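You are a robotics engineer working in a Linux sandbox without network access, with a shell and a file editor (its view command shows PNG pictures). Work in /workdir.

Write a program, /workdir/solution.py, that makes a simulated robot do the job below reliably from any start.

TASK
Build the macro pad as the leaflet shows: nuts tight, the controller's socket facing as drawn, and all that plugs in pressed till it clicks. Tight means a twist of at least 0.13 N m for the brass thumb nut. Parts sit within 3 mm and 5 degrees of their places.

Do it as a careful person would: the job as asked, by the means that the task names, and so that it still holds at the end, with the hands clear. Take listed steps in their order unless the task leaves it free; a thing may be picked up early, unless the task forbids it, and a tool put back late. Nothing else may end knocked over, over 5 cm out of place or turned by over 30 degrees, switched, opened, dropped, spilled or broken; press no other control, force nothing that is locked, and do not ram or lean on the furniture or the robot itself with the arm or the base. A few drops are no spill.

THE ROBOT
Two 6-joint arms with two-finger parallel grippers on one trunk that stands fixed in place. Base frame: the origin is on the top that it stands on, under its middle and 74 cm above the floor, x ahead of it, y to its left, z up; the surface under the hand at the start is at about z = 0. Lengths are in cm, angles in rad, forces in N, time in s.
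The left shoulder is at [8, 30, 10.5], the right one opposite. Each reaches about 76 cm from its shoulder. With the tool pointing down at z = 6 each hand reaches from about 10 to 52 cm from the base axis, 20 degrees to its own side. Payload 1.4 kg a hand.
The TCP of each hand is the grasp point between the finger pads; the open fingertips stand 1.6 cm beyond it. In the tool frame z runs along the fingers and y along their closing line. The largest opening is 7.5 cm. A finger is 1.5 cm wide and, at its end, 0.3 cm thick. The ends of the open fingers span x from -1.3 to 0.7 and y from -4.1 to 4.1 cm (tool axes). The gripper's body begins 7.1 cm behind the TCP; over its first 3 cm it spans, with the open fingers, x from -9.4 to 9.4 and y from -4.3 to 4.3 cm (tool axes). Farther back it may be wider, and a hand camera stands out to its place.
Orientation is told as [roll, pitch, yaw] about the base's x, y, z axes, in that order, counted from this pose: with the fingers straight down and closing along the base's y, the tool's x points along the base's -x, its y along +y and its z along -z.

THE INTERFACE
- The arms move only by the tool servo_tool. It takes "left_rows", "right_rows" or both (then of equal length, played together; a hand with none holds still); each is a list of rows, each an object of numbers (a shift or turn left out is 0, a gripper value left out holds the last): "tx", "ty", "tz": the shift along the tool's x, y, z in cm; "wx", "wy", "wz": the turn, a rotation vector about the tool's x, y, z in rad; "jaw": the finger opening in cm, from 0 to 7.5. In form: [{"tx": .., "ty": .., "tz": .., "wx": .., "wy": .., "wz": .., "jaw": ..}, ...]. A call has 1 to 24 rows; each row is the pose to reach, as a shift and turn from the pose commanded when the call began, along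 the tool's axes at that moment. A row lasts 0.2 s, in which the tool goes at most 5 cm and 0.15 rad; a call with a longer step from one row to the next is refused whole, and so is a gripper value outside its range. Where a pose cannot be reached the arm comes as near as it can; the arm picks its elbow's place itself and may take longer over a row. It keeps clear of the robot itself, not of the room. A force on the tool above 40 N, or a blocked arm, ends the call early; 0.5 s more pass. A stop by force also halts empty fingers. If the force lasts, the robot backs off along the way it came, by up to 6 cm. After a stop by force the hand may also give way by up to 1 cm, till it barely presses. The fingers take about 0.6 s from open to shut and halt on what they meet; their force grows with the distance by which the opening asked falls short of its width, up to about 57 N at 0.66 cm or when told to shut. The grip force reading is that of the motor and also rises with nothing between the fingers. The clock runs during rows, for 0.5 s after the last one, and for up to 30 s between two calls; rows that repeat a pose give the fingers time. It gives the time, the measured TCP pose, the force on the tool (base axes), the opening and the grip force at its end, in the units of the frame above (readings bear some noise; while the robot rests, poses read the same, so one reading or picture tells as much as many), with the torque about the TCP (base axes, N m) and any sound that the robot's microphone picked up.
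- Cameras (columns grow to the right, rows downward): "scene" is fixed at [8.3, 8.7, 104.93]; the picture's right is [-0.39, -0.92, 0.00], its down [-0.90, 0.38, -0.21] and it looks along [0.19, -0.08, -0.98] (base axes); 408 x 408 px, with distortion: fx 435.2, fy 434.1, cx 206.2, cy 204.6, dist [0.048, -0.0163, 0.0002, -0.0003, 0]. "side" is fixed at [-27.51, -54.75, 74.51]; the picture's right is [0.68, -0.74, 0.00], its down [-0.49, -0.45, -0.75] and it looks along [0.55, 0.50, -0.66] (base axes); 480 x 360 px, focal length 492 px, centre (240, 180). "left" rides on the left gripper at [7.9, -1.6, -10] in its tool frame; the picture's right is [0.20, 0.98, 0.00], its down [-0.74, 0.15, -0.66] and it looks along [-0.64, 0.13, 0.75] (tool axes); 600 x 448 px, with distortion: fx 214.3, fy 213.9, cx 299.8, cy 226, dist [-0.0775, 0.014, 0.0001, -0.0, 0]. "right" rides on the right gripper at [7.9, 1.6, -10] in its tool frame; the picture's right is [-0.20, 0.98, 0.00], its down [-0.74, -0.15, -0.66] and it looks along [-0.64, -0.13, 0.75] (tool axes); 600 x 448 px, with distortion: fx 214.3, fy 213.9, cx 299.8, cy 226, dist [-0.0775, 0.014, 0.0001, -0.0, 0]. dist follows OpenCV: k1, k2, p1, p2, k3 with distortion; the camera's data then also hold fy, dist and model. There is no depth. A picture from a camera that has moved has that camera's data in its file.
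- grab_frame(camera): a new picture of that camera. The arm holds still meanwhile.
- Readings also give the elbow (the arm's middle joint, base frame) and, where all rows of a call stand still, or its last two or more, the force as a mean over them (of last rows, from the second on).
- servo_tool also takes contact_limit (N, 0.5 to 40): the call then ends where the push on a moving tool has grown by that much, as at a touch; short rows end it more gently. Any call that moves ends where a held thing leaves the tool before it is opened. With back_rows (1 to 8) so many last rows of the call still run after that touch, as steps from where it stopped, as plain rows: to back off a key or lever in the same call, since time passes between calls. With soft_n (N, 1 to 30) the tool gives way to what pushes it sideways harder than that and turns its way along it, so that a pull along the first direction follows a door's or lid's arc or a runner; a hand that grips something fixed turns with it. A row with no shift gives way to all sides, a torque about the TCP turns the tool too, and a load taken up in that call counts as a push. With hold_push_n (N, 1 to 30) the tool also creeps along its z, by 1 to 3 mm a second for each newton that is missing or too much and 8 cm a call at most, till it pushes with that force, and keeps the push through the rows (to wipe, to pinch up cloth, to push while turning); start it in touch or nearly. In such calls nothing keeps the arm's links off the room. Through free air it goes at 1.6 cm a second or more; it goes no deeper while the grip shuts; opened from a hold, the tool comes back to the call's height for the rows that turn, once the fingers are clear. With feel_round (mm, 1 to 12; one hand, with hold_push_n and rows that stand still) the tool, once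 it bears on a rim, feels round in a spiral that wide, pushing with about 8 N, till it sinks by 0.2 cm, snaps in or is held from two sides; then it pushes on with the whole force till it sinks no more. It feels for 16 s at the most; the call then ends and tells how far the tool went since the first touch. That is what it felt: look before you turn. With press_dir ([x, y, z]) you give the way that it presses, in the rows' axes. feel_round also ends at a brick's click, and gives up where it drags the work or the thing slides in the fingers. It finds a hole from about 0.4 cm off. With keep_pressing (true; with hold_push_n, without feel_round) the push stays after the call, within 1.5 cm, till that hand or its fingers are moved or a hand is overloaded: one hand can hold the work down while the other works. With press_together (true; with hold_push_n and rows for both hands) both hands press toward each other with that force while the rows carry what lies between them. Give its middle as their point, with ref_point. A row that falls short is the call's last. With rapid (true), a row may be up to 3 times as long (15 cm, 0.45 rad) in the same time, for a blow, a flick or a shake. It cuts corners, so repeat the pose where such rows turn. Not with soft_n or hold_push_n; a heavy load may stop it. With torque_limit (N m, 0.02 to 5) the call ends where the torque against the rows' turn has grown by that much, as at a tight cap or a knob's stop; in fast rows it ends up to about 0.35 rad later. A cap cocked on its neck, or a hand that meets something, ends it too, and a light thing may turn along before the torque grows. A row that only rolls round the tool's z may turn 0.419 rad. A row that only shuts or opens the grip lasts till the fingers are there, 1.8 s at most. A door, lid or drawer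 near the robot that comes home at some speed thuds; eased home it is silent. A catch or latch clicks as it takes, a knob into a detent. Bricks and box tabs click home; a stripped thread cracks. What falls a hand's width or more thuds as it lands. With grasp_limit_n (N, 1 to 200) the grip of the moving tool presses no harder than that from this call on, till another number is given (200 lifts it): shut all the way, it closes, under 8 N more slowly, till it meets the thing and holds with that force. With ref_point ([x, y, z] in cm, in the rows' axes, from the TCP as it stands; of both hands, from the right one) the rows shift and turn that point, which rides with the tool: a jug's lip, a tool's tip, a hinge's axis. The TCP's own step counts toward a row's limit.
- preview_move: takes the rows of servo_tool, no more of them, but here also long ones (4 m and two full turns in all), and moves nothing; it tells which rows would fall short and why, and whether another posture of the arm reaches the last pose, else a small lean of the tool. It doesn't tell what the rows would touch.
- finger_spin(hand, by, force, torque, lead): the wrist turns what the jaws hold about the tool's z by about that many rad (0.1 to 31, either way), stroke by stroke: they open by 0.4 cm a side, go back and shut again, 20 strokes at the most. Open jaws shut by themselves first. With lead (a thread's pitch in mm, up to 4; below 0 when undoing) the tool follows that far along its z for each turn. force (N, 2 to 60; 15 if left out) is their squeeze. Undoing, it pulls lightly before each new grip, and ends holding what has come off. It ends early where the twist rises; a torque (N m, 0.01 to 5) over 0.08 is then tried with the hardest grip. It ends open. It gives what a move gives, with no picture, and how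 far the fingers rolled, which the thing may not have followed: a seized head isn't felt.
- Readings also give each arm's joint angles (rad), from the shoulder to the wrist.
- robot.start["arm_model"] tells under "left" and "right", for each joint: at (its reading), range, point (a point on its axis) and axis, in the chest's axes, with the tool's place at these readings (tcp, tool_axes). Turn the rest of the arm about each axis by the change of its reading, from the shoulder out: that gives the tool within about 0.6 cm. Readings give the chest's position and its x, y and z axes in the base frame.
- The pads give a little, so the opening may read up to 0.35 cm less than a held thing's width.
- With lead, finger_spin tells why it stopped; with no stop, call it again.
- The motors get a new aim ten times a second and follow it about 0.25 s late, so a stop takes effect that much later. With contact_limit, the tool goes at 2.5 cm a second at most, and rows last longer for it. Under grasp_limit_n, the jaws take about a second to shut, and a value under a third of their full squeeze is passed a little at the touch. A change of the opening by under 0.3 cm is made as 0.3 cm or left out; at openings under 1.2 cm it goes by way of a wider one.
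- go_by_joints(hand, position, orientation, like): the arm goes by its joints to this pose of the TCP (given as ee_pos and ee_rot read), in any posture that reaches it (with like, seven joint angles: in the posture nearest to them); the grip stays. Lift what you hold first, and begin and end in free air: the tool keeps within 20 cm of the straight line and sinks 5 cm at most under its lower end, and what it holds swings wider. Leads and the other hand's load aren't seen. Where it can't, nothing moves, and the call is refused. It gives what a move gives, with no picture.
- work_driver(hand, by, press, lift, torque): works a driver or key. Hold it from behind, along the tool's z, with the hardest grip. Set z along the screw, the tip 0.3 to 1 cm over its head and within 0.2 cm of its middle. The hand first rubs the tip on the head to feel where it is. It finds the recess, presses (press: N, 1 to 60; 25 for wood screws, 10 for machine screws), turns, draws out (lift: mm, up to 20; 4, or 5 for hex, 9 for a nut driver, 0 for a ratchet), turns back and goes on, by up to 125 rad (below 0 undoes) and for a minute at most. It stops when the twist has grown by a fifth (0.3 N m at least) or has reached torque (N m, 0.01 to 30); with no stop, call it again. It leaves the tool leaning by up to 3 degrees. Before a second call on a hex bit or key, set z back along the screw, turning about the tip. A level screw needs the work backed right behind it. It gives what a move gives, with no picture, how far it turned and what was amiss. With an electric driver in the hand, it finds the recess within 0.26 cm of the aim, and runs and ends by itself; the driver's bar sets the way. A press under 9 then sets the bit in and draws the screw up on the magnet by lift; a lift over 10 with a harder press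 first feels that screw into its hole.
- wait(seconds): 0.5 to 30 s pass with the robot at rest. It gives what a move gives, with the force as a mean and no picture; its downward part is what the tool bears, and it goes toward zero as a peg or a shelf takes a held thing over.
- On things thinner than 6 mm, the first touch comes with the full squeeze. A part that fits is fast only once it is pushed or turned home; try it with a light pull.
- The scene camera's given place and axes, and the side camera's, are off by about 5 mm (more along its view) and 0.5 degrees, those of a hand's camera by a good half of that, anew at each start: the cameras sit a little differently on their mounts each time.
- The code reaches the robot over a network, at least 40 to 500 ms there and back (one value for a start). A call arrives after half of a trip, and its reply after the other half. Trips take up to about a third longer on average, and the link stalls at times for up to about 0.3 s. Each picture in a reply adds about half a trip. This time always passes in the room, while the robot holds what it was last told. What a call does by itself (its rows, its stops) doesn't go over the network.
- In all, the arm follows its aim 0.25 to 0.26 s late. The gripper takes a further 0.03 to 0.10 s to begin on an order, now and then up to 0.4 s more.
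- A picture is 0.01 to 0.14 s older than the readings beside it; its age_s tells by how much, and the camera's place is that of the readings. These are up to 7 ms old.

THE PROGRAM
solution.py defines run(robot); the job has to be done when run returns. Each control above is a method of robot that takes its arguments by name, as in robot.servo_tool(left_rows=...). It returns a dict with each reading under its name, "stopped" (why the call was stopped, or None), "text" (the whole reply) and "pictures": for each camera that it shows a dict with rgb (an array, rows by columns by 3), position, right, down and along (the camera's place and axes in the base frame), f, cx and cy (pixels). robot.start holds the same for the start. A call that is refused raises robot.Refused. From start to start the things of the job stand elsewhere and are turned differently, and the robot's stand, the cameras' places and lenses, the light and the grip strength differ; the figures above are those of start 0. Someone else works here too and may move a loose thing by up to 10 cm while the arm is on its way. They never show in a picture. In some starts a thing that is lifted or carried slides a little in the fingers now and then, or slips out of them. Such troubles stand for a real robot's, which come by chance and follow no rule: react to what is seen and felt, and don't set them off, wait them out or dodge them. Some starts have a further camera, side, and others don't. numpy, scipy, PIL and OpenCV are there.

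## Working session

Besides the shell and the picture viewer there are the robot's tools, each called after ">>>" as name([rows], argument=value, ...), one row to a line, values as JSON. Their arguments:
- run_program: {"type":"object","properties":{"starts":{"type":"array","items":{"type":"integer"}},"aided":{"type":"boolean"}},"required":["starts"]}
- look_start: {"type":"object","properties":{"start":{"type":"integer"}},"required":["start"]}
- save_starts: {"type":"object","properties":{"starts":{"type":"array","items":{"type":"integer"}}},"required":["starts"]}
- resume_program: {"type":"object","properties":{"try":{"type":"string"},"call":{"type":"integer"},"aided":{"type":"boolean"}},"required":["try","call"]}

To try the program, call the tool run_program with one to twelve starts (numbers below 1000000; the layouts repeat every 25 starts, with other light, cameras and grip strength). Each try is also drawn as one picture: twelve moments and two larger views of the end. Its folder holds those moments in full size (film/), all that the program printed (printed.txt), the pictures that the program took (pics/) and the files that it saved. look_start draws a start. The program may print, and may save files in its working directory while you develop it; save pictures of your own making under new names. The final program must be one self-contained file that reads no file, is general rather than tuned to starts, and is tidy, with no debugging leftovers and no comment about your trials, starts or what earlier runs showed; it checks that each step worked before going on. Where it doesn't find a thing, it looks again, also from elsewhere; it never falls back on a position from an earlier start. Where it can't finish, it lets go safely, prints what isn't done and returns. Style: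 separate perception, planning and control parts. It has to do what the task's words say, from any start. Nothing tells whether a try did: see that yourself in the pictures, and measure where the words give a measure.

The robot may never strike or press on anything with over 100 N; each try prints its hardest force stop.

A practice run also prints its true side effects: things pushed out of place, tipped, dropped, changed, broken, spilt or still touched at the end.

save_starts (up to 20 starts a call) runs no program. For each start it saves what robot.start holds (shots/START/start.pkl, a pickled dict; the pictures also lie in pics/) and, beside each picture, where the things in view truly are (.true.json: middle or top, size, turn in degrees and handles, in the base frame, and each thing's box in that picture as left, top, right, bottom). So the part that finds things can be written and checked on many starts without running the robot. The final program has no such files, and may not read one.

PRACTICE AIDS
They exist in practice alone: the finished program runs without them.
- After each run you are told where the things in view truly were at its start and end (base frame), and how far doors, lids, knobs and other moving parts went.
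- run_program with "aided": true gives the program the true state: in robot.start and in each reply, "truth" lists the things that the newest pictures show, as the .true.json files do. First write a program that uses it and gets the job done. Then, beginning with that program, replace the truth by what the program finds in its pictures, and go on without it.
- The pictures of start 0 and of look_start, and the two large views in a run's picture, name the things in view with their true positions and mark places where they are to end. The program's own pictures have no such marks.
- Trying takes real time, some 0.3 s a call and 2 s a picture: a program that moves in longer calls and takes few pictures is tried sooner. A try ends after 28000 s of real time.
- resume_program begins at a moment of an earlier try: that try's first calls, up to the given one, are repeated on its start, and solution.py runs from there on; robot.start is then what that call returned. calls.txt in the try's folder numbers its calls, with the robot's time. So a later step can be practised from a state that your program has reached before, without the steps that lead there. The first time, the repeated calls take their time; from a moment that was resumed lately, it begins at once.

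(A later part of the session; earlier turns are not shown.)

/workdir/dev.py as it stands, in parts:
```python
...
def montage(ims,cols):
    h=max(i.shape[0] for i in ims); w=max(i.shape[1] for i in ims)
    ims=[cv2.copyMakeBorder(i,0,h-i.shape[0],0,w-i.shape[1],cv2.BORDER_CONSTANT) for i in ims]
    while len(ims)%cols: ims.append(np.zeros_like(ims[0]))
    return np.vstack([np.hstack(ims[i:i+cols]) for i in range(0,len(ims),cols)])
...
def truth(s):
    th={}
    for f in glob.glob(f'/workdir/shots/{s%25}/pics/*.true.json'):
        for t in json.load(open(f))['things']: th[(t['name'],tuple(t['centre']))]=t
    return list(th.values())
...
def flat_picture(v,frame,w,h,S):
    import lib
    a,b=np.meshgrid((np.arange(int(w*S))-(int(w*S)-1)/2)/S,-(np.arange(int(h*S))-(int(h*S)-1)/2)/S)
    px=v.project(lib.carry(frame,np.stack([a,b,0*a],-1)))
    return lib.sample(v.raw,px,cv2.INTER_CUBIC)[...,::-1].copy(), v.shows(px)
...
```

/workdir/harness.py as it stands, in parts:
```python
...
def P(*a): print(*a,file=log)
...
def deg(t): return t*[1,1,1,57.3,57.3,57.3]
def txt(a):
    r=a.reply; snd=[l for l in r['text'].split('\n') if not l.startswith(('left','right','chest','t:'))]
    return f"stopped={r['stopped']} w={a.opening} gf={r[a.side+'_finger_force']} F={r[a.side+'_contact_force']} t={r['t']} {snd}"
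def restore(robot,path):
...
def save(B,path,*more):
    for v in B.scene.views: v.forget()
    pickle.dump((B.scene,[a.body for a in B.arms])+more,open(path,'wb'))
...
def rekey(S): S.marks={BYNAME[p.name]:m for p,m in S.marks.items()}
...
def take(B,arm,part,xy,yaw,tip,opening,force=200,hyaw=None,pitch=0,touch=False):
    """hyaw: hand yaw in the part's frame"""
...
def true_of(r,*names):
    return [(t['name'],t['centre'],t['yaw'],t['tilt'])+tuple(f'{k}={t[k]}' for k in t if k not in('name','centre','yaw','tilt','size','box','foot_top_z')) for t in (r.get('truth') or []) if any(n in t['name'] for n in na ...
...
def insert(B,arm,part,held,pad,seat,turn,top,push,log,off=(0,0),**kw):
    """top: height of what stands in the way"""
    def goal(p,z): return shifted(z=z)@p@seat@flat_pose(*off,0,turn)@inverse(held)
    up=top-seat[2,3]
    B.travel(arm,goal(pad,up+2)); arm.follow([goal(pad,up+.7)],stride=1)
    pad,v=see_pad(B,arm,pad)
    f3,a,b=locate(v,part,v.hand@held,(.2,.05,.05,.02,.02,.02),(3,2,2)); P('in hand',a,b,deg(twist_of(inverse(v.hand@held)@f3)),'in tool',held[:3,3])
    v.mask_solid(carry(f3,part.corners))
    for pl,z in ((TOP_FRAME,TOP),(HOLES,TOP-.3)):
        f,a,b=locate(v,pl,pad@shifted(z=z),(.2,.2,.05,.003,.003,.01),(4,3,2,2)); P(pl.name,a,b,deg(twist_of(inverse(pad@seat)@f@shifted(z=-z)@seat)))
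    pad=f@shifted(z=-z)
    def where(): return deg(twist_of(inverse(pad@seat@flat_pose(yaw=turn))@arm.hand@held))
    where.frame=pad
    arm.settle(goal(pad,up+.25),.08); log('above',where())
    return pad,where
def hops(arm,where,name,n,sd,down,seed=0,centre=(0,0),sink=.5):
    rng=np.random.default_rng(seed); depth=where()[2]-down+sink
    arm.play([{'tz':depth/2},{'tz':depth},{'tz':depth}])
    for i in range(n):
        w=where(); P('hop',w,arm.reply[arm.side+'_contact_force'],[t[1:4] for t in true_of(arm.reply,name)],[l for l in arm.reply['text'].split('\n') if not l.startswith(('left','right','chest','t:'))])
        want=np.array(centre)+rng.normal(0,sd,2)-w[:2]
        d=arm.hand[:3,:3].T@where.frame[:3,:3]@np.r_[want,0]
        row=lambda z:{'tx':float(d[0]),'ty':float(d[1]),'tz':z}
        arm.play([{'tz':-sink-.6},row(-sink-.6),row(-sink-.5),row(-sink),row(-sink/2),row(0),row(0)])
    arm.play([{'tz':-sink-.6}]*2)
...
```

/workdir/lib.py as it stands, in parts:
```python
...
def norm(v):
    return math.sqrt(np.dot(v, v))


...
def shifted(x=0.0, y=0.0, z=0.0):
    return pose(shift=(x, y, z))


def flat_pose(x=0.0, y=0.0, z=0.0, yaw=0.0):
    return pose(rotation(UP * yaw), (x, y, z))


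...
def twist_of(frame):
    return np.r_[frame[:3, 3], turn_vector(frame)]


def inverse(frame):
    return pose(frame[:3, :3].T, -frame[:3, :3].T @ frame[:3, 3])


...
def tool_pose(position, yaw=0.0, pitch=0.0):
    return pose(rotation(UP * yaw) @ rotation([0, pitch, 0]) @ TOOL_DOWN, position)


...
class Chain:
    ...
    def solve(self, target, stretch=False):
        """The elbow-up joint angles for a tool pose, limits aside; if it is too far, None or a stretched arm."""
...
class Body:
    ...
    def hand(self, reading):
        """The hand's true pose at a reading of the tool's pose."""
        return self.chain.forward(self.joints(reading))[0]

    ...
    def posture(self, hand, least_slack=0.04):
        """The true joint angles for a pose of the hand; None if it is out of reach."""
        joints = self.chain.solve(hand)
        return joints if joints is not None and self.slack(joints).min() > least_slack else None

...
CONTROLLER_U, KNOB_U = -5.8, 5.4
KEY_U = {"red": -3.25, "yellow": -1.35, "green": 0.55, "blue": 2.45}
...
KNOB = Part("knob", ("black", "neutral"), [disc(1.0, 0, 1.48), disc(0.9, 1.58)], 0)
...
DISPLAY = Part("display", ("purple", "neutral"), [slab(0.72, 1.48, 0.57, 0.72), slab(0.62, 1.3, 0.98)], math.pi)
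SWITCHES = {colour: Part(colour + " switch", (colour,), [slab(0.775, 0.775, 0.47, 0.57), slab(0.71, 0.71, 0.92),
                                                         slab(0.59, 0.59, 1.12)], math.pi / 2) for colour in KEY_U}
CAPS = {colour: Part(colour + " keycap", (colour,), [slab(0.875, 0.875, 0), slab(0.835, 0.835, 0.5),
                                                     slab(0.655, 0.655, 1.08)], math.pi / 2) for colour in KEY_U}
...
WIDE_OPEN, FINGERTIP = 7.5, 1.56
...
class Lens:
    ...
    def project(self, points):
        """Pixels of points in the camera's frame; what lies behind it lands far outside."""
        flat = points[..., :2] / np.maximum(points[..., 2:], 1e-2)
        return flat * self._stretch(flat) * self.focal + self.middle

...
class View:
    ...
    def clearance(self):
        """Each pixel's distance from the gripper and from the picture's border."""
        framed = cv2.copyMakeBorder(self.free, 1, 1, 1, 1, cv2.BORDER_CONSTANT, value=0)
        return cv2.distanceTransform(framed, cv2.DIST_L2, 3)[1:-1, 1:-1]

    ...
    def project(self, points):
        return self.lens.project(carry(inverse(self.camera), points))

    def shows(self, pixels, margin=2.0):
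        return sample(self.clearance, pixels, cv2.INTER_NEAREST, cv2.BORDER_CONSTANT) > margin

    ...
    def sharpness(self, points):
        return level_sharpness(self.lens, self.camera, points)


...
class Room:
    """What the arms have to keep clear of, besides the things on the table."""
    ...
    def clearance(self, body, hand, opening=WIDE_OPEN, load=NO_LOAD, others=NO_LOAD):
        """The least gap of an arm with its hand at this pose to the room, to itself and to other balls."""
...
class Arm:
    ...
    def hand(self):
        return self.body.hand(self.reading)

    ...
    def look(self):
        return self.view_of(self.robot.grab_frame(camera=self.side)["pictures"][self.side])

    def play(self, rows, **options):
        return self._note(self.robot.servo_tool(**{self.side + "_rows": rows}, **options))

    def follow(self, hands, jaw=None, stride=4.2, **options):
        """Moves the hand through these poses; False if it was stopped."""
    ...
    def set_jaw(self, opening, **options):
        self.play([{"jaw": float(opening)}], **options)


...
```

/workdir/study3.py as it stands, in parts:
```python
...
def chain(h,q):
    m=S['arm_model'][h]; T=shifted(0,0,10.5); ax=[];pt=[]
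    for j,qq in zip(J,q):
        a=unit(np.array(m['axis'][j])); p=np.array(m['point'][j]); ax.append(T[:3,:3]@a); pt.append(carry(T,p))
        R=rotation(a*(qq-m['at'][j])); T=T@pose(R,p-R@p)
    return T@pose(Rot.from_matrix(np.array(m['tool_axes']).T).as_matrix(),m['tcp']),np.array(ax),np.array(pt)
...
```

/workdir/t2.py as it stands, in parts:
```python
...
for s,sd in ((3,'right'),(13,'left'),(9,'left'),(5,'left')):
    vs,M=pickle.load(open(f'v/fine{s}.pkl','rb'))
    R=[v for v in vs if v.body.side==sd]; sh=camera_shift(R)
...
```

```bash
cd /workdir; cat runs/024*/log.txt | cut -c1-200
```

```text
controller seen 35 40 [ 31.29 -15.15   0.  ] yaw 39.4 lean [-0.   -0.01]
down stopped=None w=1.48 gf=0.1 F=[-0.1, 0.0, -0.5] t=363.4 [] [-0.05 -0.01  0.06  0.12  0.2   0.03]
touch stopped=None w=1.48 gf=0.0 F=[0.8, -0.1, 2.7] t=364.6 [] [-0.05 -0.01  0.09  0.11  0.09  0.03]
close look 15 19 [ 0.05 -0.02  0.   -0.04  0.    0.66]
grip stopped=None w=0.89 gf=55.9 F=[0.2, -0.8, 2.0] t=365.8 [] [-0.05  0.09  0.09 -0.11  0.1   0.08]
lifted stopped=None w=0.89 gf=56.5 F=[0.1, -0.2, -0.8] t=367.0 [] [('blue controller board', [31.1, -15.0, 3.1], 39.0, 1)]
held [-0.04  0.04  0.1  -0.12  0.14  0.74]
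in hand 15 19 [ 0.06  0.01 -0.   -0.06  0.11 -0.72]
pad seen 206 215 [ 0.01 -0.04 -0.01 -0.09 -0.16  0.34]
pad [ 23.4  -21.02   2.02] yaw 85.8 lean [ 0.01 -0.14]
in hand 13 18 [ 0.01 -0.01  0.02  0.64 -0.07  0.18] in tool [0.04 0.01 2.42]
top frame 203 212 [ 0.02 -0.06 -0.03 -0.1  -0.    0.25]
holes 85 96 [ 0.02  0.01 -0.01 -0.02 -0.06  0.17]
above [-0.02  0.01  1.15  0.07  0.13  0.1 ] stopped=None w=0.89 gf=56.0 F=[-0.9, -0.1, -0.8] t=371.6 [] [([22.7, -26.9, 3.0], 86.0, 1)] 42
hop [-0.02  0.01  0.43 -0.05  0.02  0.1 ] [1.8, -0.7, 8.8] [([22.7, -26.8, 2.3], 86.0, 1)] []
hop [ 0.05 -0.15  0.1  -0.05  0.02  0.1 ] [-0.2, -0.9, 4.2] [([22.8, -26.7, 2.0], 86.0, 1)] []
hop [ 0.05 -0.16  0.1   0.06  0.02  0.1 ] [-0.2, -0.6, 4.3] [([22.8, -26.7, 2.0], 86.0, 1)] []
hop [-0.   -0.11  0.1  -0.05  0.01 -0.02] [-0.1, 1.3, 3.0] [([22.8, -26.7, 2.0], 86.0, 1)] []
hop [ 0.09 -0.1   0.09  0.06  0.02  0.1 ] [1.2, -0.3, 4.9] [([22.8, -26.7, 2.0], 86.0, 1)] []
hop [ 0.02 -0.28  0.46 -0.1   0.02 -0.02] [0.0, 0.0, 6.6] [([22.9, -26.7, 2.3], 86.0, 1)] []
hop [-0.   -0.12  0.07 -0.05 -0.21 -0.13] [-0.8, 0.2, 5.4] [([22.8, -26.7, 2.0], 86.0, 1)] []
hop [-0.21 -0.31  0.47 -0.06 -0.26 -0.13] [0.4, 0.6, 8.3] [([23.0, -27.0, 2.4], 86.0, 1)] []
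hop [-0.21 -0.15  0.45  0.17 -0.31 -0.13] [1.9, 0.2, 9.0] [([22.8, -27.0, 2.4], 86.0, 1)] []
hop [-0.09 -0.14  0.47  0.06 -0.26 -0.02] [0.0, 0.3, 7.9] [([22.8, -26.9, 2.4], 86.0, 1)] []
hop [ 0.05 -0.09  0.09  0.01 -0.27 -0.02] [-0.7, 0.4, 4.8] [([22.8, -26.7, 2.0], 86.0, 1)] []
hop [ 0.04 -0.09  0.09 -0.22 -0.33 -0.13] [0.9, 0.3, 5.1] [([22.8, -26.7, 2.0], 86.0, 1)] []
hop [-0.02 -0.1   0.08 -0.11 -0.33 -0.13] [0.3, 1.2, 3.4] [([22.8, -26.7, 2.0], 86.0, 1)] []
hop [ 0.01 -0.09  0.09 -0.05 -0.33 -0.13] [0.8, -0.1, 3.5] [([22.8, -26.7, 2.0], 86.0, 1)] []
hop [-0.01 -0.11  0.09  0.17 -0.38 -0.13] [-0.1, 0.3, 3.4] [([22.8, -26.7, 2.0], 86.0, 1)] []
hop [ 0.08 -0.14  0.09  0.29 -0.37  0.09] [0.2, -0.1, 3.9] [([22.8, -26.7, 2.0], 86.0, 1)] []
hop [-0.17 -0.29  0.45  0.06 -0.48 -0.13] [0.2, 0.3, 8.6] [([22.9, -26.9, 2.4], 86.0, 1)] []
hop [-0.14 -0.11  0.49  0.17 -0.48 -0.02] [1.5, -0.2, 7.0] [([22.8, -26.9, 2.4], 86.0, 1)] []
hop [-0.07  0.04  0.42  0.34 -0.43 -0.13] [1.1, -0.4, 8.4] [([22.6, -26.8, 2.3], 86.0, 1)] []
hop [ 0.08 -0.28  0.45  0.18 -0.49 -0.02] [1.1, 0.5, 7.6] [([23.0, -26.7, 2.4], 86.0, 1)] []
hop [ 0.06  0.16  0.42  0.35 -0.38 -0.02] [1.3, 0.0, 7.1] [([22.5, -26.7, 2.3], 86.0, 1)] []
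hop [ 0.02 -0.14  0.09  0.06 -0.49 -0.13] [1.5, -0.1, 3.2] [([22.8, -26.7, 2.0], 86.0, 1)] []
hop [ 0.05 -0.1   0.09  0.06 -0.49 -0.02] [0.5, -0.8, 4.2] [([22.8, -26.7, 2.0], 86.0, 1)] []
hop [ 0.01 -0.12  0.09  0.17 -0.43 -0.02] [0.3, 0.3, 4.8] [([22.8, -26.7, 2.0], 86.0, 1)] []
hop [ 0.04  0.06  0.44  0.18 -0.44 -0.13] [0.4, -0.3, 7.3] [([22.6, -26.7, 2.3], 86.0, 1)] []
hop [ 0.08 -0.11  0.09  0.18 -0.32 -0.02] [-0.2, -0.3, 4.7] [([22.8, -26.7, 2.0], 86.0, 1)] []
hop [ 0.18 -0.29  0.44 -0.04 -0.33 -0.02] [0.1, -0.2, 7.3] [([23.0, -26.6, 2.3], 86.0, 1)] []
hop [ 0.01 -0.1   0.09 -0.22 -0.33 -0.02] [0.8, 0.7, 5.4] [([22.8, -26.7, 2.0], 86.0, 0)] []
hop [-0.03 -0.08  0.1  -0.22 -0.5  -0.13] [0.0, 0.0, 4.5] [([22.8, -26.7, 2.0], 86.0, 1)] []
hop [-0.01  0.1   0.42  0.29 -0.38 -0.13] [1.3, 0.8, 7.6] [([22.6, -26.8, 2.3], 86.0, 1)] []
hop [ 0.01 -0.18  0.07  0.17 -0.6  -0.02] [0.5, -0.2, 2.8] [([22.8, -26.7, 2.0], 86.0, 1)] []
hop [-0.07 -0.45  0.45  0.06 -0.6  -0.13] [0.1, 1.2, 6.3] [([23.1, -26.8, 2.4], 86.0, 1)] []
hop [ 0.06 -0.11  0.08  0.29 -0.6  -0.02] [0.2, -1.2, 5.4] [([22.8, -26.7, 2.0], 86.0, 1)] []
hop [ 0.03 -0.13  0.08  0.34 -0.49 -0.14] [0.4, -0.6, 4.9] [([22.8, -26.7, 2.0], 86.0, 1)] []
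hop [ 0.1  -0.1   0.08  0.18 -0.38 -0.02] [0.2, -0.8, 4.1] [([22.8, -26.7, 2.0], 86.0, 1)] []
hop [ 0.16 -0.4   0.47  0.02 -0.49 -0.02] [0.6, -0.6, 7.6] [([23.1, -26.7, 2.3], 86.0, 1)] []
hop [-0.01 -0.11  0.08  0.06 -0.38 -0.13] [0.3, 1.1, 4.5] [([22.8, -26.7, 2.0], 86.0, 1)] []
hop [ 0.08 -0.11  0.1   0.18 -0.38  0.09] [-1.0, 0.6, 4.6] [([22.8, -26.7, 2.0], 86.0, 1)] []
hop [ 0.16 -0.44  0.46 -0.04 -0.49 -0.02] [0.7, 0.0, 7.8] [([23.1, -26.7, 2.3], 86.0, 1)] []
hop [-0.03  0.13  0.42  0.35 -0.38 -0.25] [0.6, 0.9, 8.1] [([22.5, -26.7, 2.3], 86.0, 1)] []
end None stopped=None w=0.89 gf=56.1 F=[1.3, 0.5, -0.1] t=454.6 [] [([22.7, -26.7, 2.5], 86.0, 1)] 320
```

```bash
cd /workdir; awk '$1>=234' runs/024_start12/calls.txt | head -30| tr '\n' ';' | sed 's/servo_tool/s/g; s/grab_frame/G/g'; cat > solution.py <<'E'
import sys; sys.path.insert(0,'/workdir')
from harness import *
def run(robot):
    B,pad,held=restore(robot,'/workdir/runs/024_start12/s.pkl'); rekey(B.scene); arm=B.right; B.room.leaflets=[(45.5,-50,-6)]
    t0=time.time(); name='controller'
    def log(s,w=None): P(s,w,txt(arm),[t[1:4] for t in true_of(arm.reply,name)],round(time.time()-t0))
    def where(): return deg(twist_of(inverse(pad@shifted(CONTROLLER_U,0,1.25))@arm.hand@held))
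    log('start',where())
    for n in (8,14,20,30):
        r=arm.play([{}]*5,hold_push_n=n); log(n,where())
    P(r.keys())
    arm.play([{'tz':-1}]); log('back',where())
    arm.play([{'tz':-.7}]); log('back',where())
    arm.set_jaw(1.6); log('open',where()); arm.follow([shifted(z=4)@arm.hand]); log('up'); arm.look()
    name='display'
    held=take(B,arm,DISPLAY,(10.3,2.8),np.radians(-77+180),.4,3,hyaw=-math.pi/2)
    pad,where=insert(B,arm,DISPLAY,held,pad,shifted(CONTROLLER_U,-.12,2.05),0,2.5,25,log)
    save(B,'s.pkl',pad,held)
    hops(arm,where,name,20,.1,.4,centre=(0,0)); log('end')
E
```

```text
234 348.7 s s;235 349.9 s wait;236 350.7 s s;237 356.2 s s;238 357.2 s s;239 357.3 s G;240 358.3 s s;241 359.1 s s;242 359.9 s s;243 360.7 s s;244 361.7 s s;245 362.6 s s;246 363.4 s s;247 364.6 s s;248 364.7 s G;249 365.8 s s;250 367.0 s s;251 367.1 s G;252 369.5 s s;253 370.5 s s;254 370.6 s G;255 371.6 s s;256 372.8 s s;257 374.9 s s;258 376.9 s s;259 378.9 s s;260 380.9 s s;261 382.9 s s;262 384.9 s s;263 387.0 s s;
```

>>> resume_program(try="024_start12", call=257, aided=true)

```text
start 12: the program crashed; ended at 388 s after 10 calls; force stops 0; side effects: none; picture: runs/025_start12/film.png
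truly, at the start (base frame, cm): macro pad base middle [23.3, -21.1, 1.6], turned -94.0 degrees; cork sheet middle [37.9, -17.9, 1.3], turned -94.0 degrees; green circuit board middle [20.6, -40.8, 1.1], turned -15.0 degrees; white spacer middle [39.6, -41.5, 1.3], turned -90.0 degrees; macro pad switch plate middle [25.9, 5.5, 1.4], turned -93.0 degrees; orange top frame middle [39.0, 4.8, 1.4], turned -94.0 degrees; brass thumb nut middle [33.3, -52.8, 0.7], turned -49.0 degrees; brass thumb nut middle [53.6, 3.1, 0.7], turned -166.0 degrees; blue controller board middle [31.1, -14.9, 0.6], turned -28.0 degrees; small display middle [10.3, 2.8, 0.5], turned -77.0 degrees; red key switch middle [6.6, -16.7, 0.8], turned 135.0 degrees; green key switch middle [46.6, -0.2, 0.8], turned -54.0 degrees; blue key switch middle [29.2, -50.3, 0.8], turned 29.0 degrees; red keycap middle [31.2, -23.3, 0.6], turned 169.0 degrees; yellow keycap middle [49.8, 4.0, 0.6], turned -80.0 degrees; green keycap middle [12.0, -7.8, 0.6], turned 2.0 degrees
truly, at the end (base frame, cm): macro pad base middle [23.2, -21.0, 1.6], turned -94.0 degrees; cork sheet middle [23.2, -21.0, 1.0], turned -94.0 degrees; green circuit board middle [23.3, -20.9, 2.1], turned 86.0 degrees; white spacer middle [23.2, -21.0, 1.4], turned -94.0 degrees; macro pad switch plate middle [23.2, -21.0, 1.6], turned 86.0 degrees; orange top frame middle [23.2, -21.0, 1.9], turned -94.0 degrees; brass thumb nut middle [23.8, -12.2, 2.7], turned -89.0 degrees; brass thumb nut middle [53.6, 3.1, 0.7], turned -166.0 degrees; blue controller board middle [22.8, -26.7, 1.8], turned 86.0 degrees; small display middle [10.3, 2.8, 0.5], turned -77.0 degrees; red key switch middle [6.6, -16.7, 0.8], turned 135.0 degrees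; yellow key switch middle [22.6, -49.5, 0.8], turned -178.0 degrees; green key switch middle [46.6, -0.2, 0.8], turned -54.0 degrees; blue key switch middle [29.2, -50.3, 0.8], turned 29.0 degrees; red keycap middle [31.2, -23.3, 0.6], turned 169.0 degrees; yellow keycap middle [49.8, 4.0, 0.6], turned -80.0 degrees
Traceback (most recent call last):
  File "solution.py", line 16, in run
    held=take(B,arm,DISPLAY,(10.3,2.8),np.radians(-77+180),.4,3,hyaw=-math.pi/2)
  File "/workdir/harness.py", line 32, in take
    B.travel(arm,shifted(z=4.5)@f@g,opening)
    ~~~~~~~~^^^^^^^^^^^^^^^^^^^^^^^^^^^^^^^^
  File "/workdir/lib.py", line 1315, in travel
    raise Trouble("the way is blocked")
lib.Trouble: the way is blocked
```

```bash
cd /workdir; cat runs/025*/log.txt | cut -c1-500
```

```text
start [ 0.05 -0.15  0.08 -0.05  0.02  0.1 ] stopped=None w=0.89 gf=56.0 F=[0.2, -0.6, 3.8] t=376.2 [] [([22.8, -26.7, 2.0], 86.0, 1)] 0
8 [ 0.04 -0.17  0.05 -0.05  0.01 -0.02] stopped=None w=0.89 gf=55.8 F=[-0.4, 0.8, 8.4] t=378.0 [] [([22.8, -26.7, 2.0], 86.0, 1)] 8
14 [ 0.02 -0.16  0.02 -0.11  0.01 -0.02] stopped=None w=0.89 gf=55.7 F=[-0.3, 0.0, 13.7] t=379.6 [] [([22.8, -26.7, 1.9], 86.0, 1)] 14
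20 [ 0.08 -0.14 -0.08 -0.11 -0.1   0.1 ] stopped=None w=0.89 gf=56.3 F=[1.1, -0.5, 19.8] t=381.3 ['heard: snap'] [([22.8, -26.7, 1.8], 86.0, 1)] 20
30 [ 0.05 -0.05 -0.27  0.45 -0.09 -0.13] stopped=None w=0.89 gf=55.7 F=[0.4, -0.8, 26.9] t=382.9 [] [([22.8, -26.7, 1.8], 86.0, 0)] 26
dict_keys(['stopped', 'text', 't', 'left_ee_pos', 'left_ee_rot', 'left_contact_force', 'left_mean force', 'left_torque', 'left_width', 'left_finger_force', 'left_joint angles', 'left_elbow', 'right_ee_pos', 'right_ee_rot', 'right_contact_force', 'right_mean force', 'right_torque', 'right_width', 'right_finger_force', 'right_joint angles', 'right_elbow', "right joints allow a turn about the tool's z of", 'chest position', 'chest axes', 'truth', 'pictures'])
back [ 0.13 -0.14 -0.08 -0.11 -0.1   0.15] stopped=None w=0.89 gf=55.2 F=[-0.1, -1.7, 18.0] t=383.7 [] [([22.8, -26.7, 1.8], 86.0, 0)] 30
back [ 0.09 -0.15 -0.05 -0.16 -0.04  0.1 ] stopped=None w=0.89 gf=56.1 F=[1.2, -0.1, 11.2] t=384.5 [] [([22.8, -26.7, 1.8], 86.0, 0)] 33
open [ 0.08 -0.1   0.01 -0.16 -0.04  0.1 ] stopped=None w=1.55 gf=0.1 F=[0.2, -0.2, -0.3] t=386.7 [] [([22.8, -26.7, 1.8], 86.0, 0)] 39
up None stopped=None w=1.55 gf=0.0 F=[0.3, 1.1, -0.9] t=387.5 [] [([22.8, -26.7, 1.8], 86.0, 0)] 40
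```

```bash
cd /workdir
python - <<'E'
import sys; sys.path.insert(0,'/workdir')
from lib import *
from dev import *
ims=[]
for s in range(15):
    V=pickle.load(open(f'v/fine{s}.pkl','rb'))[0]
    for t in truth(s):
        if t['name']=='small display':
            c=np.array(t['centre'],float); c[2]=.85
            best=sorted(V,key=lambda v:-v.sharpness(c[None])[0]*v.shows(v.project(c[None]),25)[0]*(v.camera[2,3]/norm(v.camera[:3,3]-c))**2)[:1]
            for v in best:
                im,_=flat_picture(v,flat_pose(*c,np.radians(t['yaw'])),4.5,5,45)
                ims.append(cv2.putText((255*(im/255.)**.55).astype(np.uint8),str(s),(3,14),0,.5,(0,255,255)))
            break
cv2.imwrite('v/a.png',montage(ims,8))
E
ls v | head -50
```

```text
a.png
fine0.pkl
fine1.pkl
fine10.pkl
fine11.pkl
fine12.pkl
fine13.pkl
fine14.pkl
fine2.pkl
fine3.pkl
fine4.pkl
fine5.pkl
fine6.pkl
fine7.pkl
fine8.pkl
fine9.pkl
leaf0.png
leaf1.png
m.png
m0.png
m1.png
m2.png
s0_left.png
s0_right.png
s0_scene.png
s0_side.png
sight.pkl
top.txt
```

View /workdir/v/a.png

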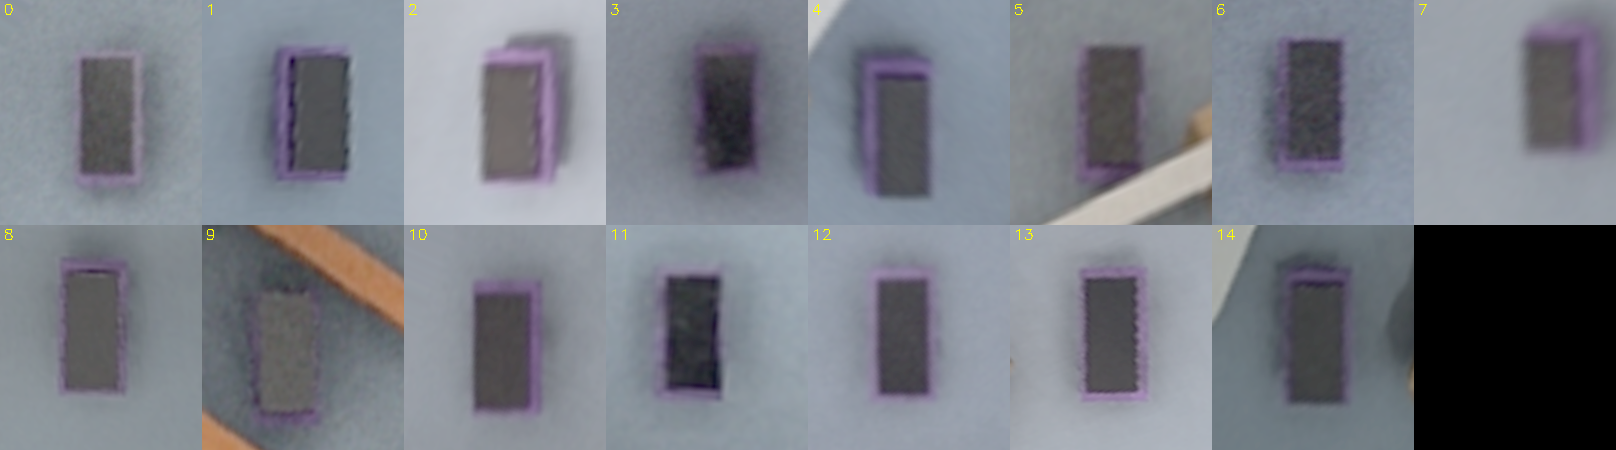

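```bash
cd /workdir; tail -3 runs/025_start12/calls.txt; cat >> harness.py <<'E'
def choose(B,arm,xy,yaw,tip,hyaws,pad,seat,turns,opening):
    out=[]
    for hy in hyaws:
        for turn in turns:
            g=tool_pose([0,0,tip],hy)@shifted(z=-FINGERTIP)
            a,b=flat_pose(*xy,0,yaw)@g,pad@seat@flat_pose(yaw=turn)@g
            c=min(B.room.clearance(arm.body,shifted(z=z)@h,opening) for h in (a,b) for z in (0,4))
            if c>.3: out.append((max(abs(arm.body.posture(h,0)[5]) for h in (a,b)),hy,turn))
    P('options',out); return min(out)[1:]
E
cat > solution.py <<'E'
import sys; sys.path.insert(0,'/workdir')
from harness import *
def run(robot):
    B,pad,held=restore(robot,'/workdir/runs/024_start12/s.pkl'); rekey(B.scene); arm=B.right; B.room.leaflets=[(45.5,-50,-6)]
    t0=time.time(); name='controller'; pi=math.pi
    def log(s,w=None): P(s,w,txt(arm),[t[1:4] for t in true_of(arm.reply,name)],round(time.time()-t0))
    for name,part,xy,yaw,tip,opening,hyaws,turns,seat,top,rim,leave in (
        ('display',DISPLAY,(10.3,2.8),-77,.45,3,(pi/2,-pi/2),(0,pi),shifted(CONTROLLER_U,0,2.05),2.5,.4,2.2),
        ('red key switch',SWITCHES['red'],(6.6,-16.7),45,.8,3,(0,pi),(0,pi),shifted(KEY_U['red'],0,1.25),2.1,.5,2.3),
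        ('red keycap',CAPS['red'],(31.2,-23.3),-11,.3,3.2,(0,pi),(0,pi),shifted(KEY_U['red'],0,2.3),2.8,.45,2.5),
        ('knob',KNOB,(32.5,-.6),45,.5,3.4,(0,pi),(0,pi),shifted(KNOB_U,0,2.2),3.25,1.0,2.8)):
        P('=========',name); yaw=np.radians(yaw)
        hy,turn=choose(B,arm,xy,yaw,tip,hyaws,pad,seat,turns,opening)
        held=take(B,arm,part,xy,yaw,tip,opening,hyaw=hy)
        pad,where=insert(B,arm,part,held,pad,seat,turn,top,25,log)
        save(B,name+'.pkl',pad,held)
        rec=hops(arm,where,name,14,.13,rim,centre=(0,0),lift=.6 if name!='knob' else 1.0)
        rec=np.array(rec); low=rec[rec[:,2]<rec[:,2].min()+.1]; c=low[:,:2].mean(0); P('centre',c,len(low))
        for i in range(5):
            hop(arm,where,c,.5,.6 if name!='knob' else 1.0); log('aim',where())
            if where()[2]<rec[:,2].min()+.1: break
        for n in (8,12,16,20,25,30):
            r=arm.play([{}]*4,hold_push_n=n); log(n,where())
            if 'snap' in r['text'] or 'click' in r['text']: break
        arm.look()
        arm.set_jaw(leave); log('open',where()); arm.follow([shifted(z=4)@arm.hand]); arm.look(); arm.set_jaw(4); log('up')
        save(B,'s.pkl',pad,held)
E
python - <<'E'
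s=open('harness.py').read()
a=s.index('def hops'); b=s.index('def put')
s=s[:a]+'''def hop(arm,where,aim,sink,lift):
    d=arm.hand[:3,:3].T@where.frame[:3,:3]@np.r_[aim-where()[:2],0]
    row=lambda z:{'tx':float(d[0]),'ty':float(d[1]),'tz':z}
    arm.play([{'tz':-sink-lift},row(-sink-lift),row(-sink-lift+.1),row(-sink),row(-sink/2),row(0),row(0)])
def hops(arm,where,name,n,sd,down,seed=0,centre=(0,0),sink=.5,lift=.6):
    rng=np.random.default_rng(seed); depth=where()[2]-down+sink; rec=[]
    arm.play([{'tz':depth/2},{'tz':depth},{'tz':depth}])
    for i in range(n+1):
        if i: hop(arm,where,np.array(centre)+rng.normal(0,sd,2),sink,lift)
        w=where(); rec.append(w); P('hop',w,arm.reply[arm.side+'_contact_force'],[t[1:4] for t in true_of(arm.reply,name)],[l for l in arm.reply['text'].split('\\n') if not l.startswith(('left','right','chest','t:'))])
    return rec
'''+s[b:]
s=s.replace("where.frame=pad","where.frame=pad@flat_pose(yaw=turn)")
open('harness.py','w').write(s)
E
```

```text
265 386.7 s servo_tool
266 387.5 s servo_tool
267 387.6 s grab_frame
```

>>> resume_program(try="025_start12", call=267, aided=true)

```text
start 12: the program crashed; ended at 389 s after 1 calls; force stops 0; side effects: none; picture: runs/026_start12/film.png
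truly, at the start (base frame, cm): macro pad base middle [23.3, -21.1, 1.6], turned -94.0 degrees; cork sheet middle [37.9, -17.9, 1.3], turned -94.0 degrees; green circuit board middle [20.6, -40.8, 1.1], turned -15.0 degrees; white spacer middle [39.6, -41.5, 1.3], turned -90.0 degrees; macro pad switch plate middle [25.9, 5.5, 1.4], turned -93.0 degrees; orange top frame middle [39.0, 4.8, 1.4], turned -94.0 degrees; brass thumb nut middle [33.3, -52.8, 0.7], turned -49.0 degrees; brass thumb nut middle [53.6, 3.1, 0.7], turned -166.0 degrees; blue controller board middle [31.1, -14.9, 0.6], turned -28.0 degrees; small display middle [10.3, 2.8, 0.5], turned -77.0 degrees; red key switch middle [6.6, -16.7, 0.8], turned 135.0 degrees; green key switch middle [46.6, -0.2, 0.8], turned -54.0 degrees; blue key switch middle [29.2, -50.3, 0.8], turned 29.0 degrees; red keycap middle [31.2, -23.3, 0.6], turned 169.0 degrees; yellow keycap middle [49.8, 4.0, 0.6], turned -80.0 degrees; green keycap middle [12.0, -7.8, 0.6], turned 2.0 degrees
truly, at the end (base frame, cm): macro pad base middle [23.2, -21.0, 1.6], turned -94.0 degrees; cork sheet middle [23.2, -21.0, 1.0], turned -94.0 degrees; green circuit board middle [23.3, -20.9, 2.1], turned 86.0 degrees; white spacer middle [23.2, -21.0, 1.4], turned -94.0 degrees; macro pad switch plate middle [23.2, -21.0, 1.6], turned 86.0 degrees; orange top frame middle [23.2, -21.0, 1.9], turned -94.0 degrees; brass thumb nut middle [23.8, -12.2, 2.7], turned -89.0 degrees; brass thumb nut middle [53.6, 3.1, 0.7], turned -166.0 degrees; blue controller board middle [22.8, -26.7, 1.8], turned 86.0 degrees; small display middle [10.3, 2.8, 0.5], turned -77.0 degrees; red key switch middle [6.6, -16.7, 0.8], turned 135.0 degrees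; yellow key switch middle [22.6, -49.5, 0.8], turned -178.0 degrees; green key switch middle [46.6, -0.2, 0.8], turned -54.0 degrees; blue key switch middle [29.2, -50.3, 0.8], turned 29.0 degrees; red keycap middle [31.2, -23.3, 0.6], turned 169.0 degrees; yellow keycap middle [49.8, 4.0, 0.6], turned -80.0 degrees
Traceback (most recent call last):
  File "solution.py", line 13, in run
    hy,turn=choose(B,arm,xy,yaw,tip,hyaws,pad,seat,turns,opening)
            ~~~~~~^^^^^^^^^^^^^^^^^^^^^^^^^^^^^^^^^^^^^^^^^^^^^^^
  File "/workdir/harness.py", line 94, in choose
    P('options',out); return min(out)[1:]
                             ~~~^^^^^
ValueError: min() iterable argument is empty
```

```bash
cd /workdir; cat runs/026*/log.txt | sed 's/stopped=None //; s/ \[\]//g' | cut -c1-190
```

```text
========= display
options
```

```bash
cd /workdir; sed -i 's/.45,3,(pi\/2,-pi\/2),(0,pi),shifted(CONTROLLER_U,0,2.05),2.5,.4,2.2)/.5,4.2,(0,pi),(0,pi),shifted(CONTROLLER_U,0,2.05),2.5,.4,3.7)/' solution.py
```

```text
(no output)
```

>>> resume_program(try="025_start12", call=267, aided=true)

```text
start 12: the program crashed; ended at 389 s after 1 calls; force stops 0; side effects: none; picture: runs/027_start12/film.png
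truly, at the start (base frame, cm): macro pad base middle [23.3, -21.1, 1.6], turned -94.0 degrees; cork sheet middle [37.9, -17.9, 1.3], turned -94.0 degrees; green circuit board middle [20.6, -40.8, 1.1], turned -15.0 degrees; white spacer middle [39.6, -41.5, 1.3], turned -90.0 degrees; macro pad switch plate middle [25.9, 5.5, 1.4], turned -93.0 degrees; orange top frame middle [39.0, 4.8, 1.4], turned -94.0 degrees; brass thumb nut middle [33.3, -52.8, 0.7], turned -49.0 degrees; brass thumb nut middle [53.6, 3.1, 0.7], turned -166.0 degrees; blue controller board middle [31.1, -14.9, 0.6], turned -28.0 degrees; small display middle [10.3, 2.8, 0.5], turned -77.0 degrees; red key switch middle [6.6, -16.7, 0.8], turned 135.0 degrees; green key switch middle [46.6, -0.2, 0.8], turned -54.0 degrees; blue key switch middle [29.2, -50.3, 0.8], turned 29.0 degrees; red keycap middle [31.2, -23.3, 0.6], turned 169.0 degrees; yellow keycap middle [49.8, 4.0, 0.6], turned -80.0 degrees; green keycap middle [12.0, -7.8, 0.6], turned 2.0 degrees
truly, at the end (base frame, cm): macro pad base middle [23.2, -21.0, 1.6], turned -94.0 degrees; cork sheet middle [23.2, -21.0, 1.0], turned -94.0 degrees; green circuit board middle [23.3, -20.9, 2.1], turned 86.0 degrees; white spacer middle [23.2, -21.0, 1.4], turned -94.0 degrees; macro pad switch plate middle [23.2, -21.0, 1.6], turned 86.0 degrees; orange top frame middle [23.2, -21.0, 1.9], turned -94.0 degrees; brass thumb nut middle [23.8, -12.2, 2.7], turned -89.0 degrees; brass thumb nut middle [53.6, 3.1, 0.7], turned -166.0 degrees; blue controller board middle [22.8, -26.7, 1.8], turned 86.0 degrees; small display middle [10.3, 2.8, 0.5], turned -77.0 degrees; red key switch middle [6.6, -16.7, 0.8], turned 135.0 degrees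; yellow key switch middle [22.6, -49.5, 0.8], turned -178.0 degrees; green key switch middle [46.6, -0.2, 0.8], turned -54.0 degrees; blue key switch middle [29.2, -50.3, 0.8], turned 29.0 degrees; red keycap middle [31.2, -23.3, 0.6], turned 169.0 degrees; yellow keycap middle [49.8, 4.0, 0.6], turned -80.0 degrees
Traceback (most recent call last):
  File "solution.py", line 13, in run
    hy,turn=choose(B,arm,xy,yaw,tip,hyaws,pad,seat,turns,opening)
            ~~~~~~^^^^^^^^^^^^^^^^^^^^^^^^^^^^^^^^^^^^^^^^^^^^^^^
  File "/workdir/harness.py", line 94, in choose
    P('options',out); return min(out)[1:]
                             ~~~^^^^^
ValueError: min() iterable argument is empty
```

```bash
cd /workdir; cat runs/027*/log.txt | sed 's/stopped=None //; s/ \[\]//g' | cut -c1-170
```

```text
========= display
options
```

```bash
cd /workdir; mkdir -p tmp; cd tmp; python - <<'E'
import sys; sys.path.insert(0,'/workdir')
from harness import *
S,bodies,pad,held=pickle.load(open('/workdir/runs/024_start12/s.pkl','rb')); R=Room(S); R.leaflets=[(45.5,-50,-6)]
for b in bodies:
  for hy in (0,90,180,270):
    for pitch in (0,.3,-.3):
      h=flat_pose(10.3,2.8,0,np.radians(-77))@tool_pose([0,0,.5],np.radians(hy),pitch)@shifted(z=-FINGERTIP)
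      j=b.chain.solve(h)
      print(b.side,hy,pitch,[round(R.clearance(b,shifted(z=z)@h,4),1) for z in (0,4)],j)
E
```

```text
right 0 0 [-inf, -inf] [1.39 0.16 2.09 0.9  1.57 2.73]
right 0 0.3 [-inf, -inf] [ 1.3  -0.04  2.4   0.52  1.43  2.66]
right 0 -0.3 [-inf, -inf] [1.45 0.41 1.74 1.27 1.67 2.81]
right 90 0 [np.float64(-2.5), np.float64(-1.3)] [1.32 0.36 1.82 0.96 1.57 1.09]
right 90 0.3 [np.float64(1.6), np.float64(2.9)] [1.2  0.53 1.66 1.12 1.32 0.95]
right 90 -0.3 [np.float64(-4.2), np.float64(-3.2)] [1.47 0.25 1.95 0.84 1.85 1.23]
right 180 0 [np.float64(0.4), np.float64(1.5)] [ 1.48  0.45  1.7   1.    1.57 -0.32]
right 180 0.3 [np.float64(0.6), -inf] [ 1.52  0.74  1.32  1.37  1.65 -0.27]
right 180 -0.3 [np.float64(0.3), np.float64(1.5)] [ 1.43  0.19  2.04  0.63  1.46 -0.36]
right 270 0 [np.float64(-2.7), np.float64(-1.7)] [ 1.57  0.25  1.96  0.92  1.57 -1.8 ]
right 270 0.3 [np.float64(-6.2), np.float64(-5.2)] [ 1.73  0.26  2.05  0.81  1.87 -1.64]
right 270 -0.3 [np.float64(0.7), np.float64(2.0)] [ 1.41  0.34  1.83  1.09  1.29 -1.98]
left 0 0 [np.float64(0.3), np.float64(1.4)] [1.4  0.26 1.96 0.92 1.57 0.06]
left 0 0.3 [np.float64(0.4), np.float64(1.4)] [1.4  0.55 1.64 1.25 1.56 0.05]
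left 0 -0.3 [np.float64(0.3), np.float64(1.5)] [ 1.42 -0.03  2.27  0.6   1.59  0.07]
left 90 0 [np.float64(-2.8), np.float64(-1.5)] [1.25 0.1  2.14 0.89 1.57 1.48]
left 90 0.3 [np.float64(1.4), np.float64(2.7)] [1.07 0.2  2.13 0.9  1.28 1.29]
left 90 -0.3 [np.float64(-4.3), np.float64(-3.3)] [1.46 0.11 2.12 0.95 1.87 1.69]
left 180 0 [-inf, -inf] [ 1.43 -0.06  2.32  0.89  1.57 -3.06]
left 180 0.3 [-inf, -inf] [ 1.45 -0.33  2.63  0.54  1.6  -3.04]
left 180 -0.3 [-inf, -inf] [ 1.41  0.22  2.    1.22  1.55 -3.08]
left 270 0 [np.float64(-2.7), np.float64(-1.7)] [ 1.57  0.13  2.12  0.9   1.57 -1.34]
left 270 0.3 [np.float64(-6.2), np.float64(-5.2)] [ 1.74  0.25  2.06  0.95  1.85 -1.16]
left 270 -0.3 [np.float64(0.7), np.float64(2.0)] [ 1.37  0.09  2.14  0.9   1.27 -1.54]
```

```bash
cd /workdir; sed -i 's/if c>.3: out.append/if c>0: out.append/' harness.py; cd tmp; python - <<'E'
import sys; sys.path.insert(0,'/workdir')
from harness import *
S,bodies,pad,held=pickle.load(open('/workdir/runs/024_start12/s.pkl','rb')); R=Room(S); R.leaflets=[(45.5,-50,-6)]
class O: pass
B=O();B.room=R;arm=O();arm.body=bodies[0];pi=math.pi
for name,part,xy,yaw,tip,opening,hyaws,turns,seat,top,rim,leave in (
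        ('display',DISPLAY,(10.3,2.8),-77,.5,4.2,(0,pi),(0,pi),shifted(CONTROLLER_U,0,2.05),2.5,.4,3.7),
        ('red key switch',SWITCHES['red'],(6.6,-16.7),45,.8,3,(0,pi),(0,pi),shifted(KEY_U['red'],0,1.25),2.1,.5,2.3),
        ('red keycap',CAPS['red'],(31.2,-23.3),-11,.3,3.2,(0,pi),(0,pi),shifted(KEY_U['red'],0,2.3),2.8,.45,2.5),
        ('knob',KNOB,(32.5,-.6),45,.5,3.4,(0,pi),(0,pi),shifted(KNOB_U,0,2.2),3.25,1.0,2.8)):
    print(name,choose(B,arm,xy,np.radians(yaw),tip,hyaws,pad,seat,turns,opening))
E
```

```text
display (3.141592653589793, 3.141592653589793)
red key switch (0, 0)
red keycap (0, 0)
knob (0, 0)
```

>>> resume_program(try="025_start12", call=267, aided=true)

```text
start 12: the program ran to its end; ended at 626 s after 168 calls; force stops 1, the hardest at 40 N; side effects: none; picture: runs/028_start12/film.png
truly, at the start (base frame, cm): macro pad base middle [23.3, -21.1, 1.6], turned -94.0 degrees; cork sheet middle [37.9, -17.9, 1.3], turned -94.0 degrees; green circuit board middle [20.6, -40.8, 1.1], turned -15.0 degrees; white spacer middle [39.6, -41.5, 1.3], turned -90.0 degrees; macro pad switch plate middle [25.9, 5.5, 1.4], turned -93.0 degrees; orange top frame middle [39.0, 4.8, 1.4], turned -94.0 degrees; brass thumb nut middle [33.3, -52.8, 0.7], turned -49.0 degrees; brass thumb nut middle [53.6, 3.1, 0.7], turned -166.0 degrees; blue controller board middle [31.1, -14.9, 0.6], turned -28.0 degrees; small display middle [10.3, 2.8, 0.5], turned -77.0 degrees; red key switch middle [6.6, -16.7, 0.8], turned 135.0 degrees; green key switch middle [46.6, -0.2, 0.8], turned -54.0 degrees; blue key switch middle [29.2, -50.3, 0.8], turned 29.0 degrees; red keycap middle [31.2, -23.3, 0.6], turned 169.0 degrees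; yellow keycap middle [49.8, 4.0, 0.6], turned -80.0 degrees; green keycap middle [12.0, -7.8, 0.6], turned 2.0 degrees
truly, at the end (base frame, cm): macro pad base middle [23.2, -21.0, 1.6], turned -94.0 degrees; cork sheet middle [23.2, -21.0, 1.0], turned -94.0 degrees; green circuit board middle [23.3, -21.0, 2.1], turned 86.0 degrees; white spacer middle [23.2, -21.0, 1.4], turned -94.0 degrees; macro pad switch plate middle [23.2, -21.0, 1.6], turned 86.0 degrees; orange top frame middle [23.2, -21.0, 1.9], turned -94.0 degrees; brass thumb nut middle [23.8, -12.2, 2.7], turned -89.0 degrees; brass thumb nut middle [53.6, 3.1, 0.7], turned -166.0 degrees; blue controller board middle [22.8, -26.8, 1.8], turned 86.0 degrees; small display middle [22.9, -26.8, 2.6], turned -94.0 degrees; red key switch middle [23.0, -24.2, 2.0], turned 175.0 degrees; green key switch middle [46.6, -0.2, 0.8], turned -54.0 degrees; blue key switch middle [29.2, -50.3, 0.8], turned 29.0 degrees; red keycap middle [23.0, -24.2, 3.0], turned -95.0 degrees; yellow keycap middle [49.8, 4.0, 0.6], turned -80.0 degrees; green keycap middle [12.0, -7.8, 0.6], turned 2.0 degrees
```

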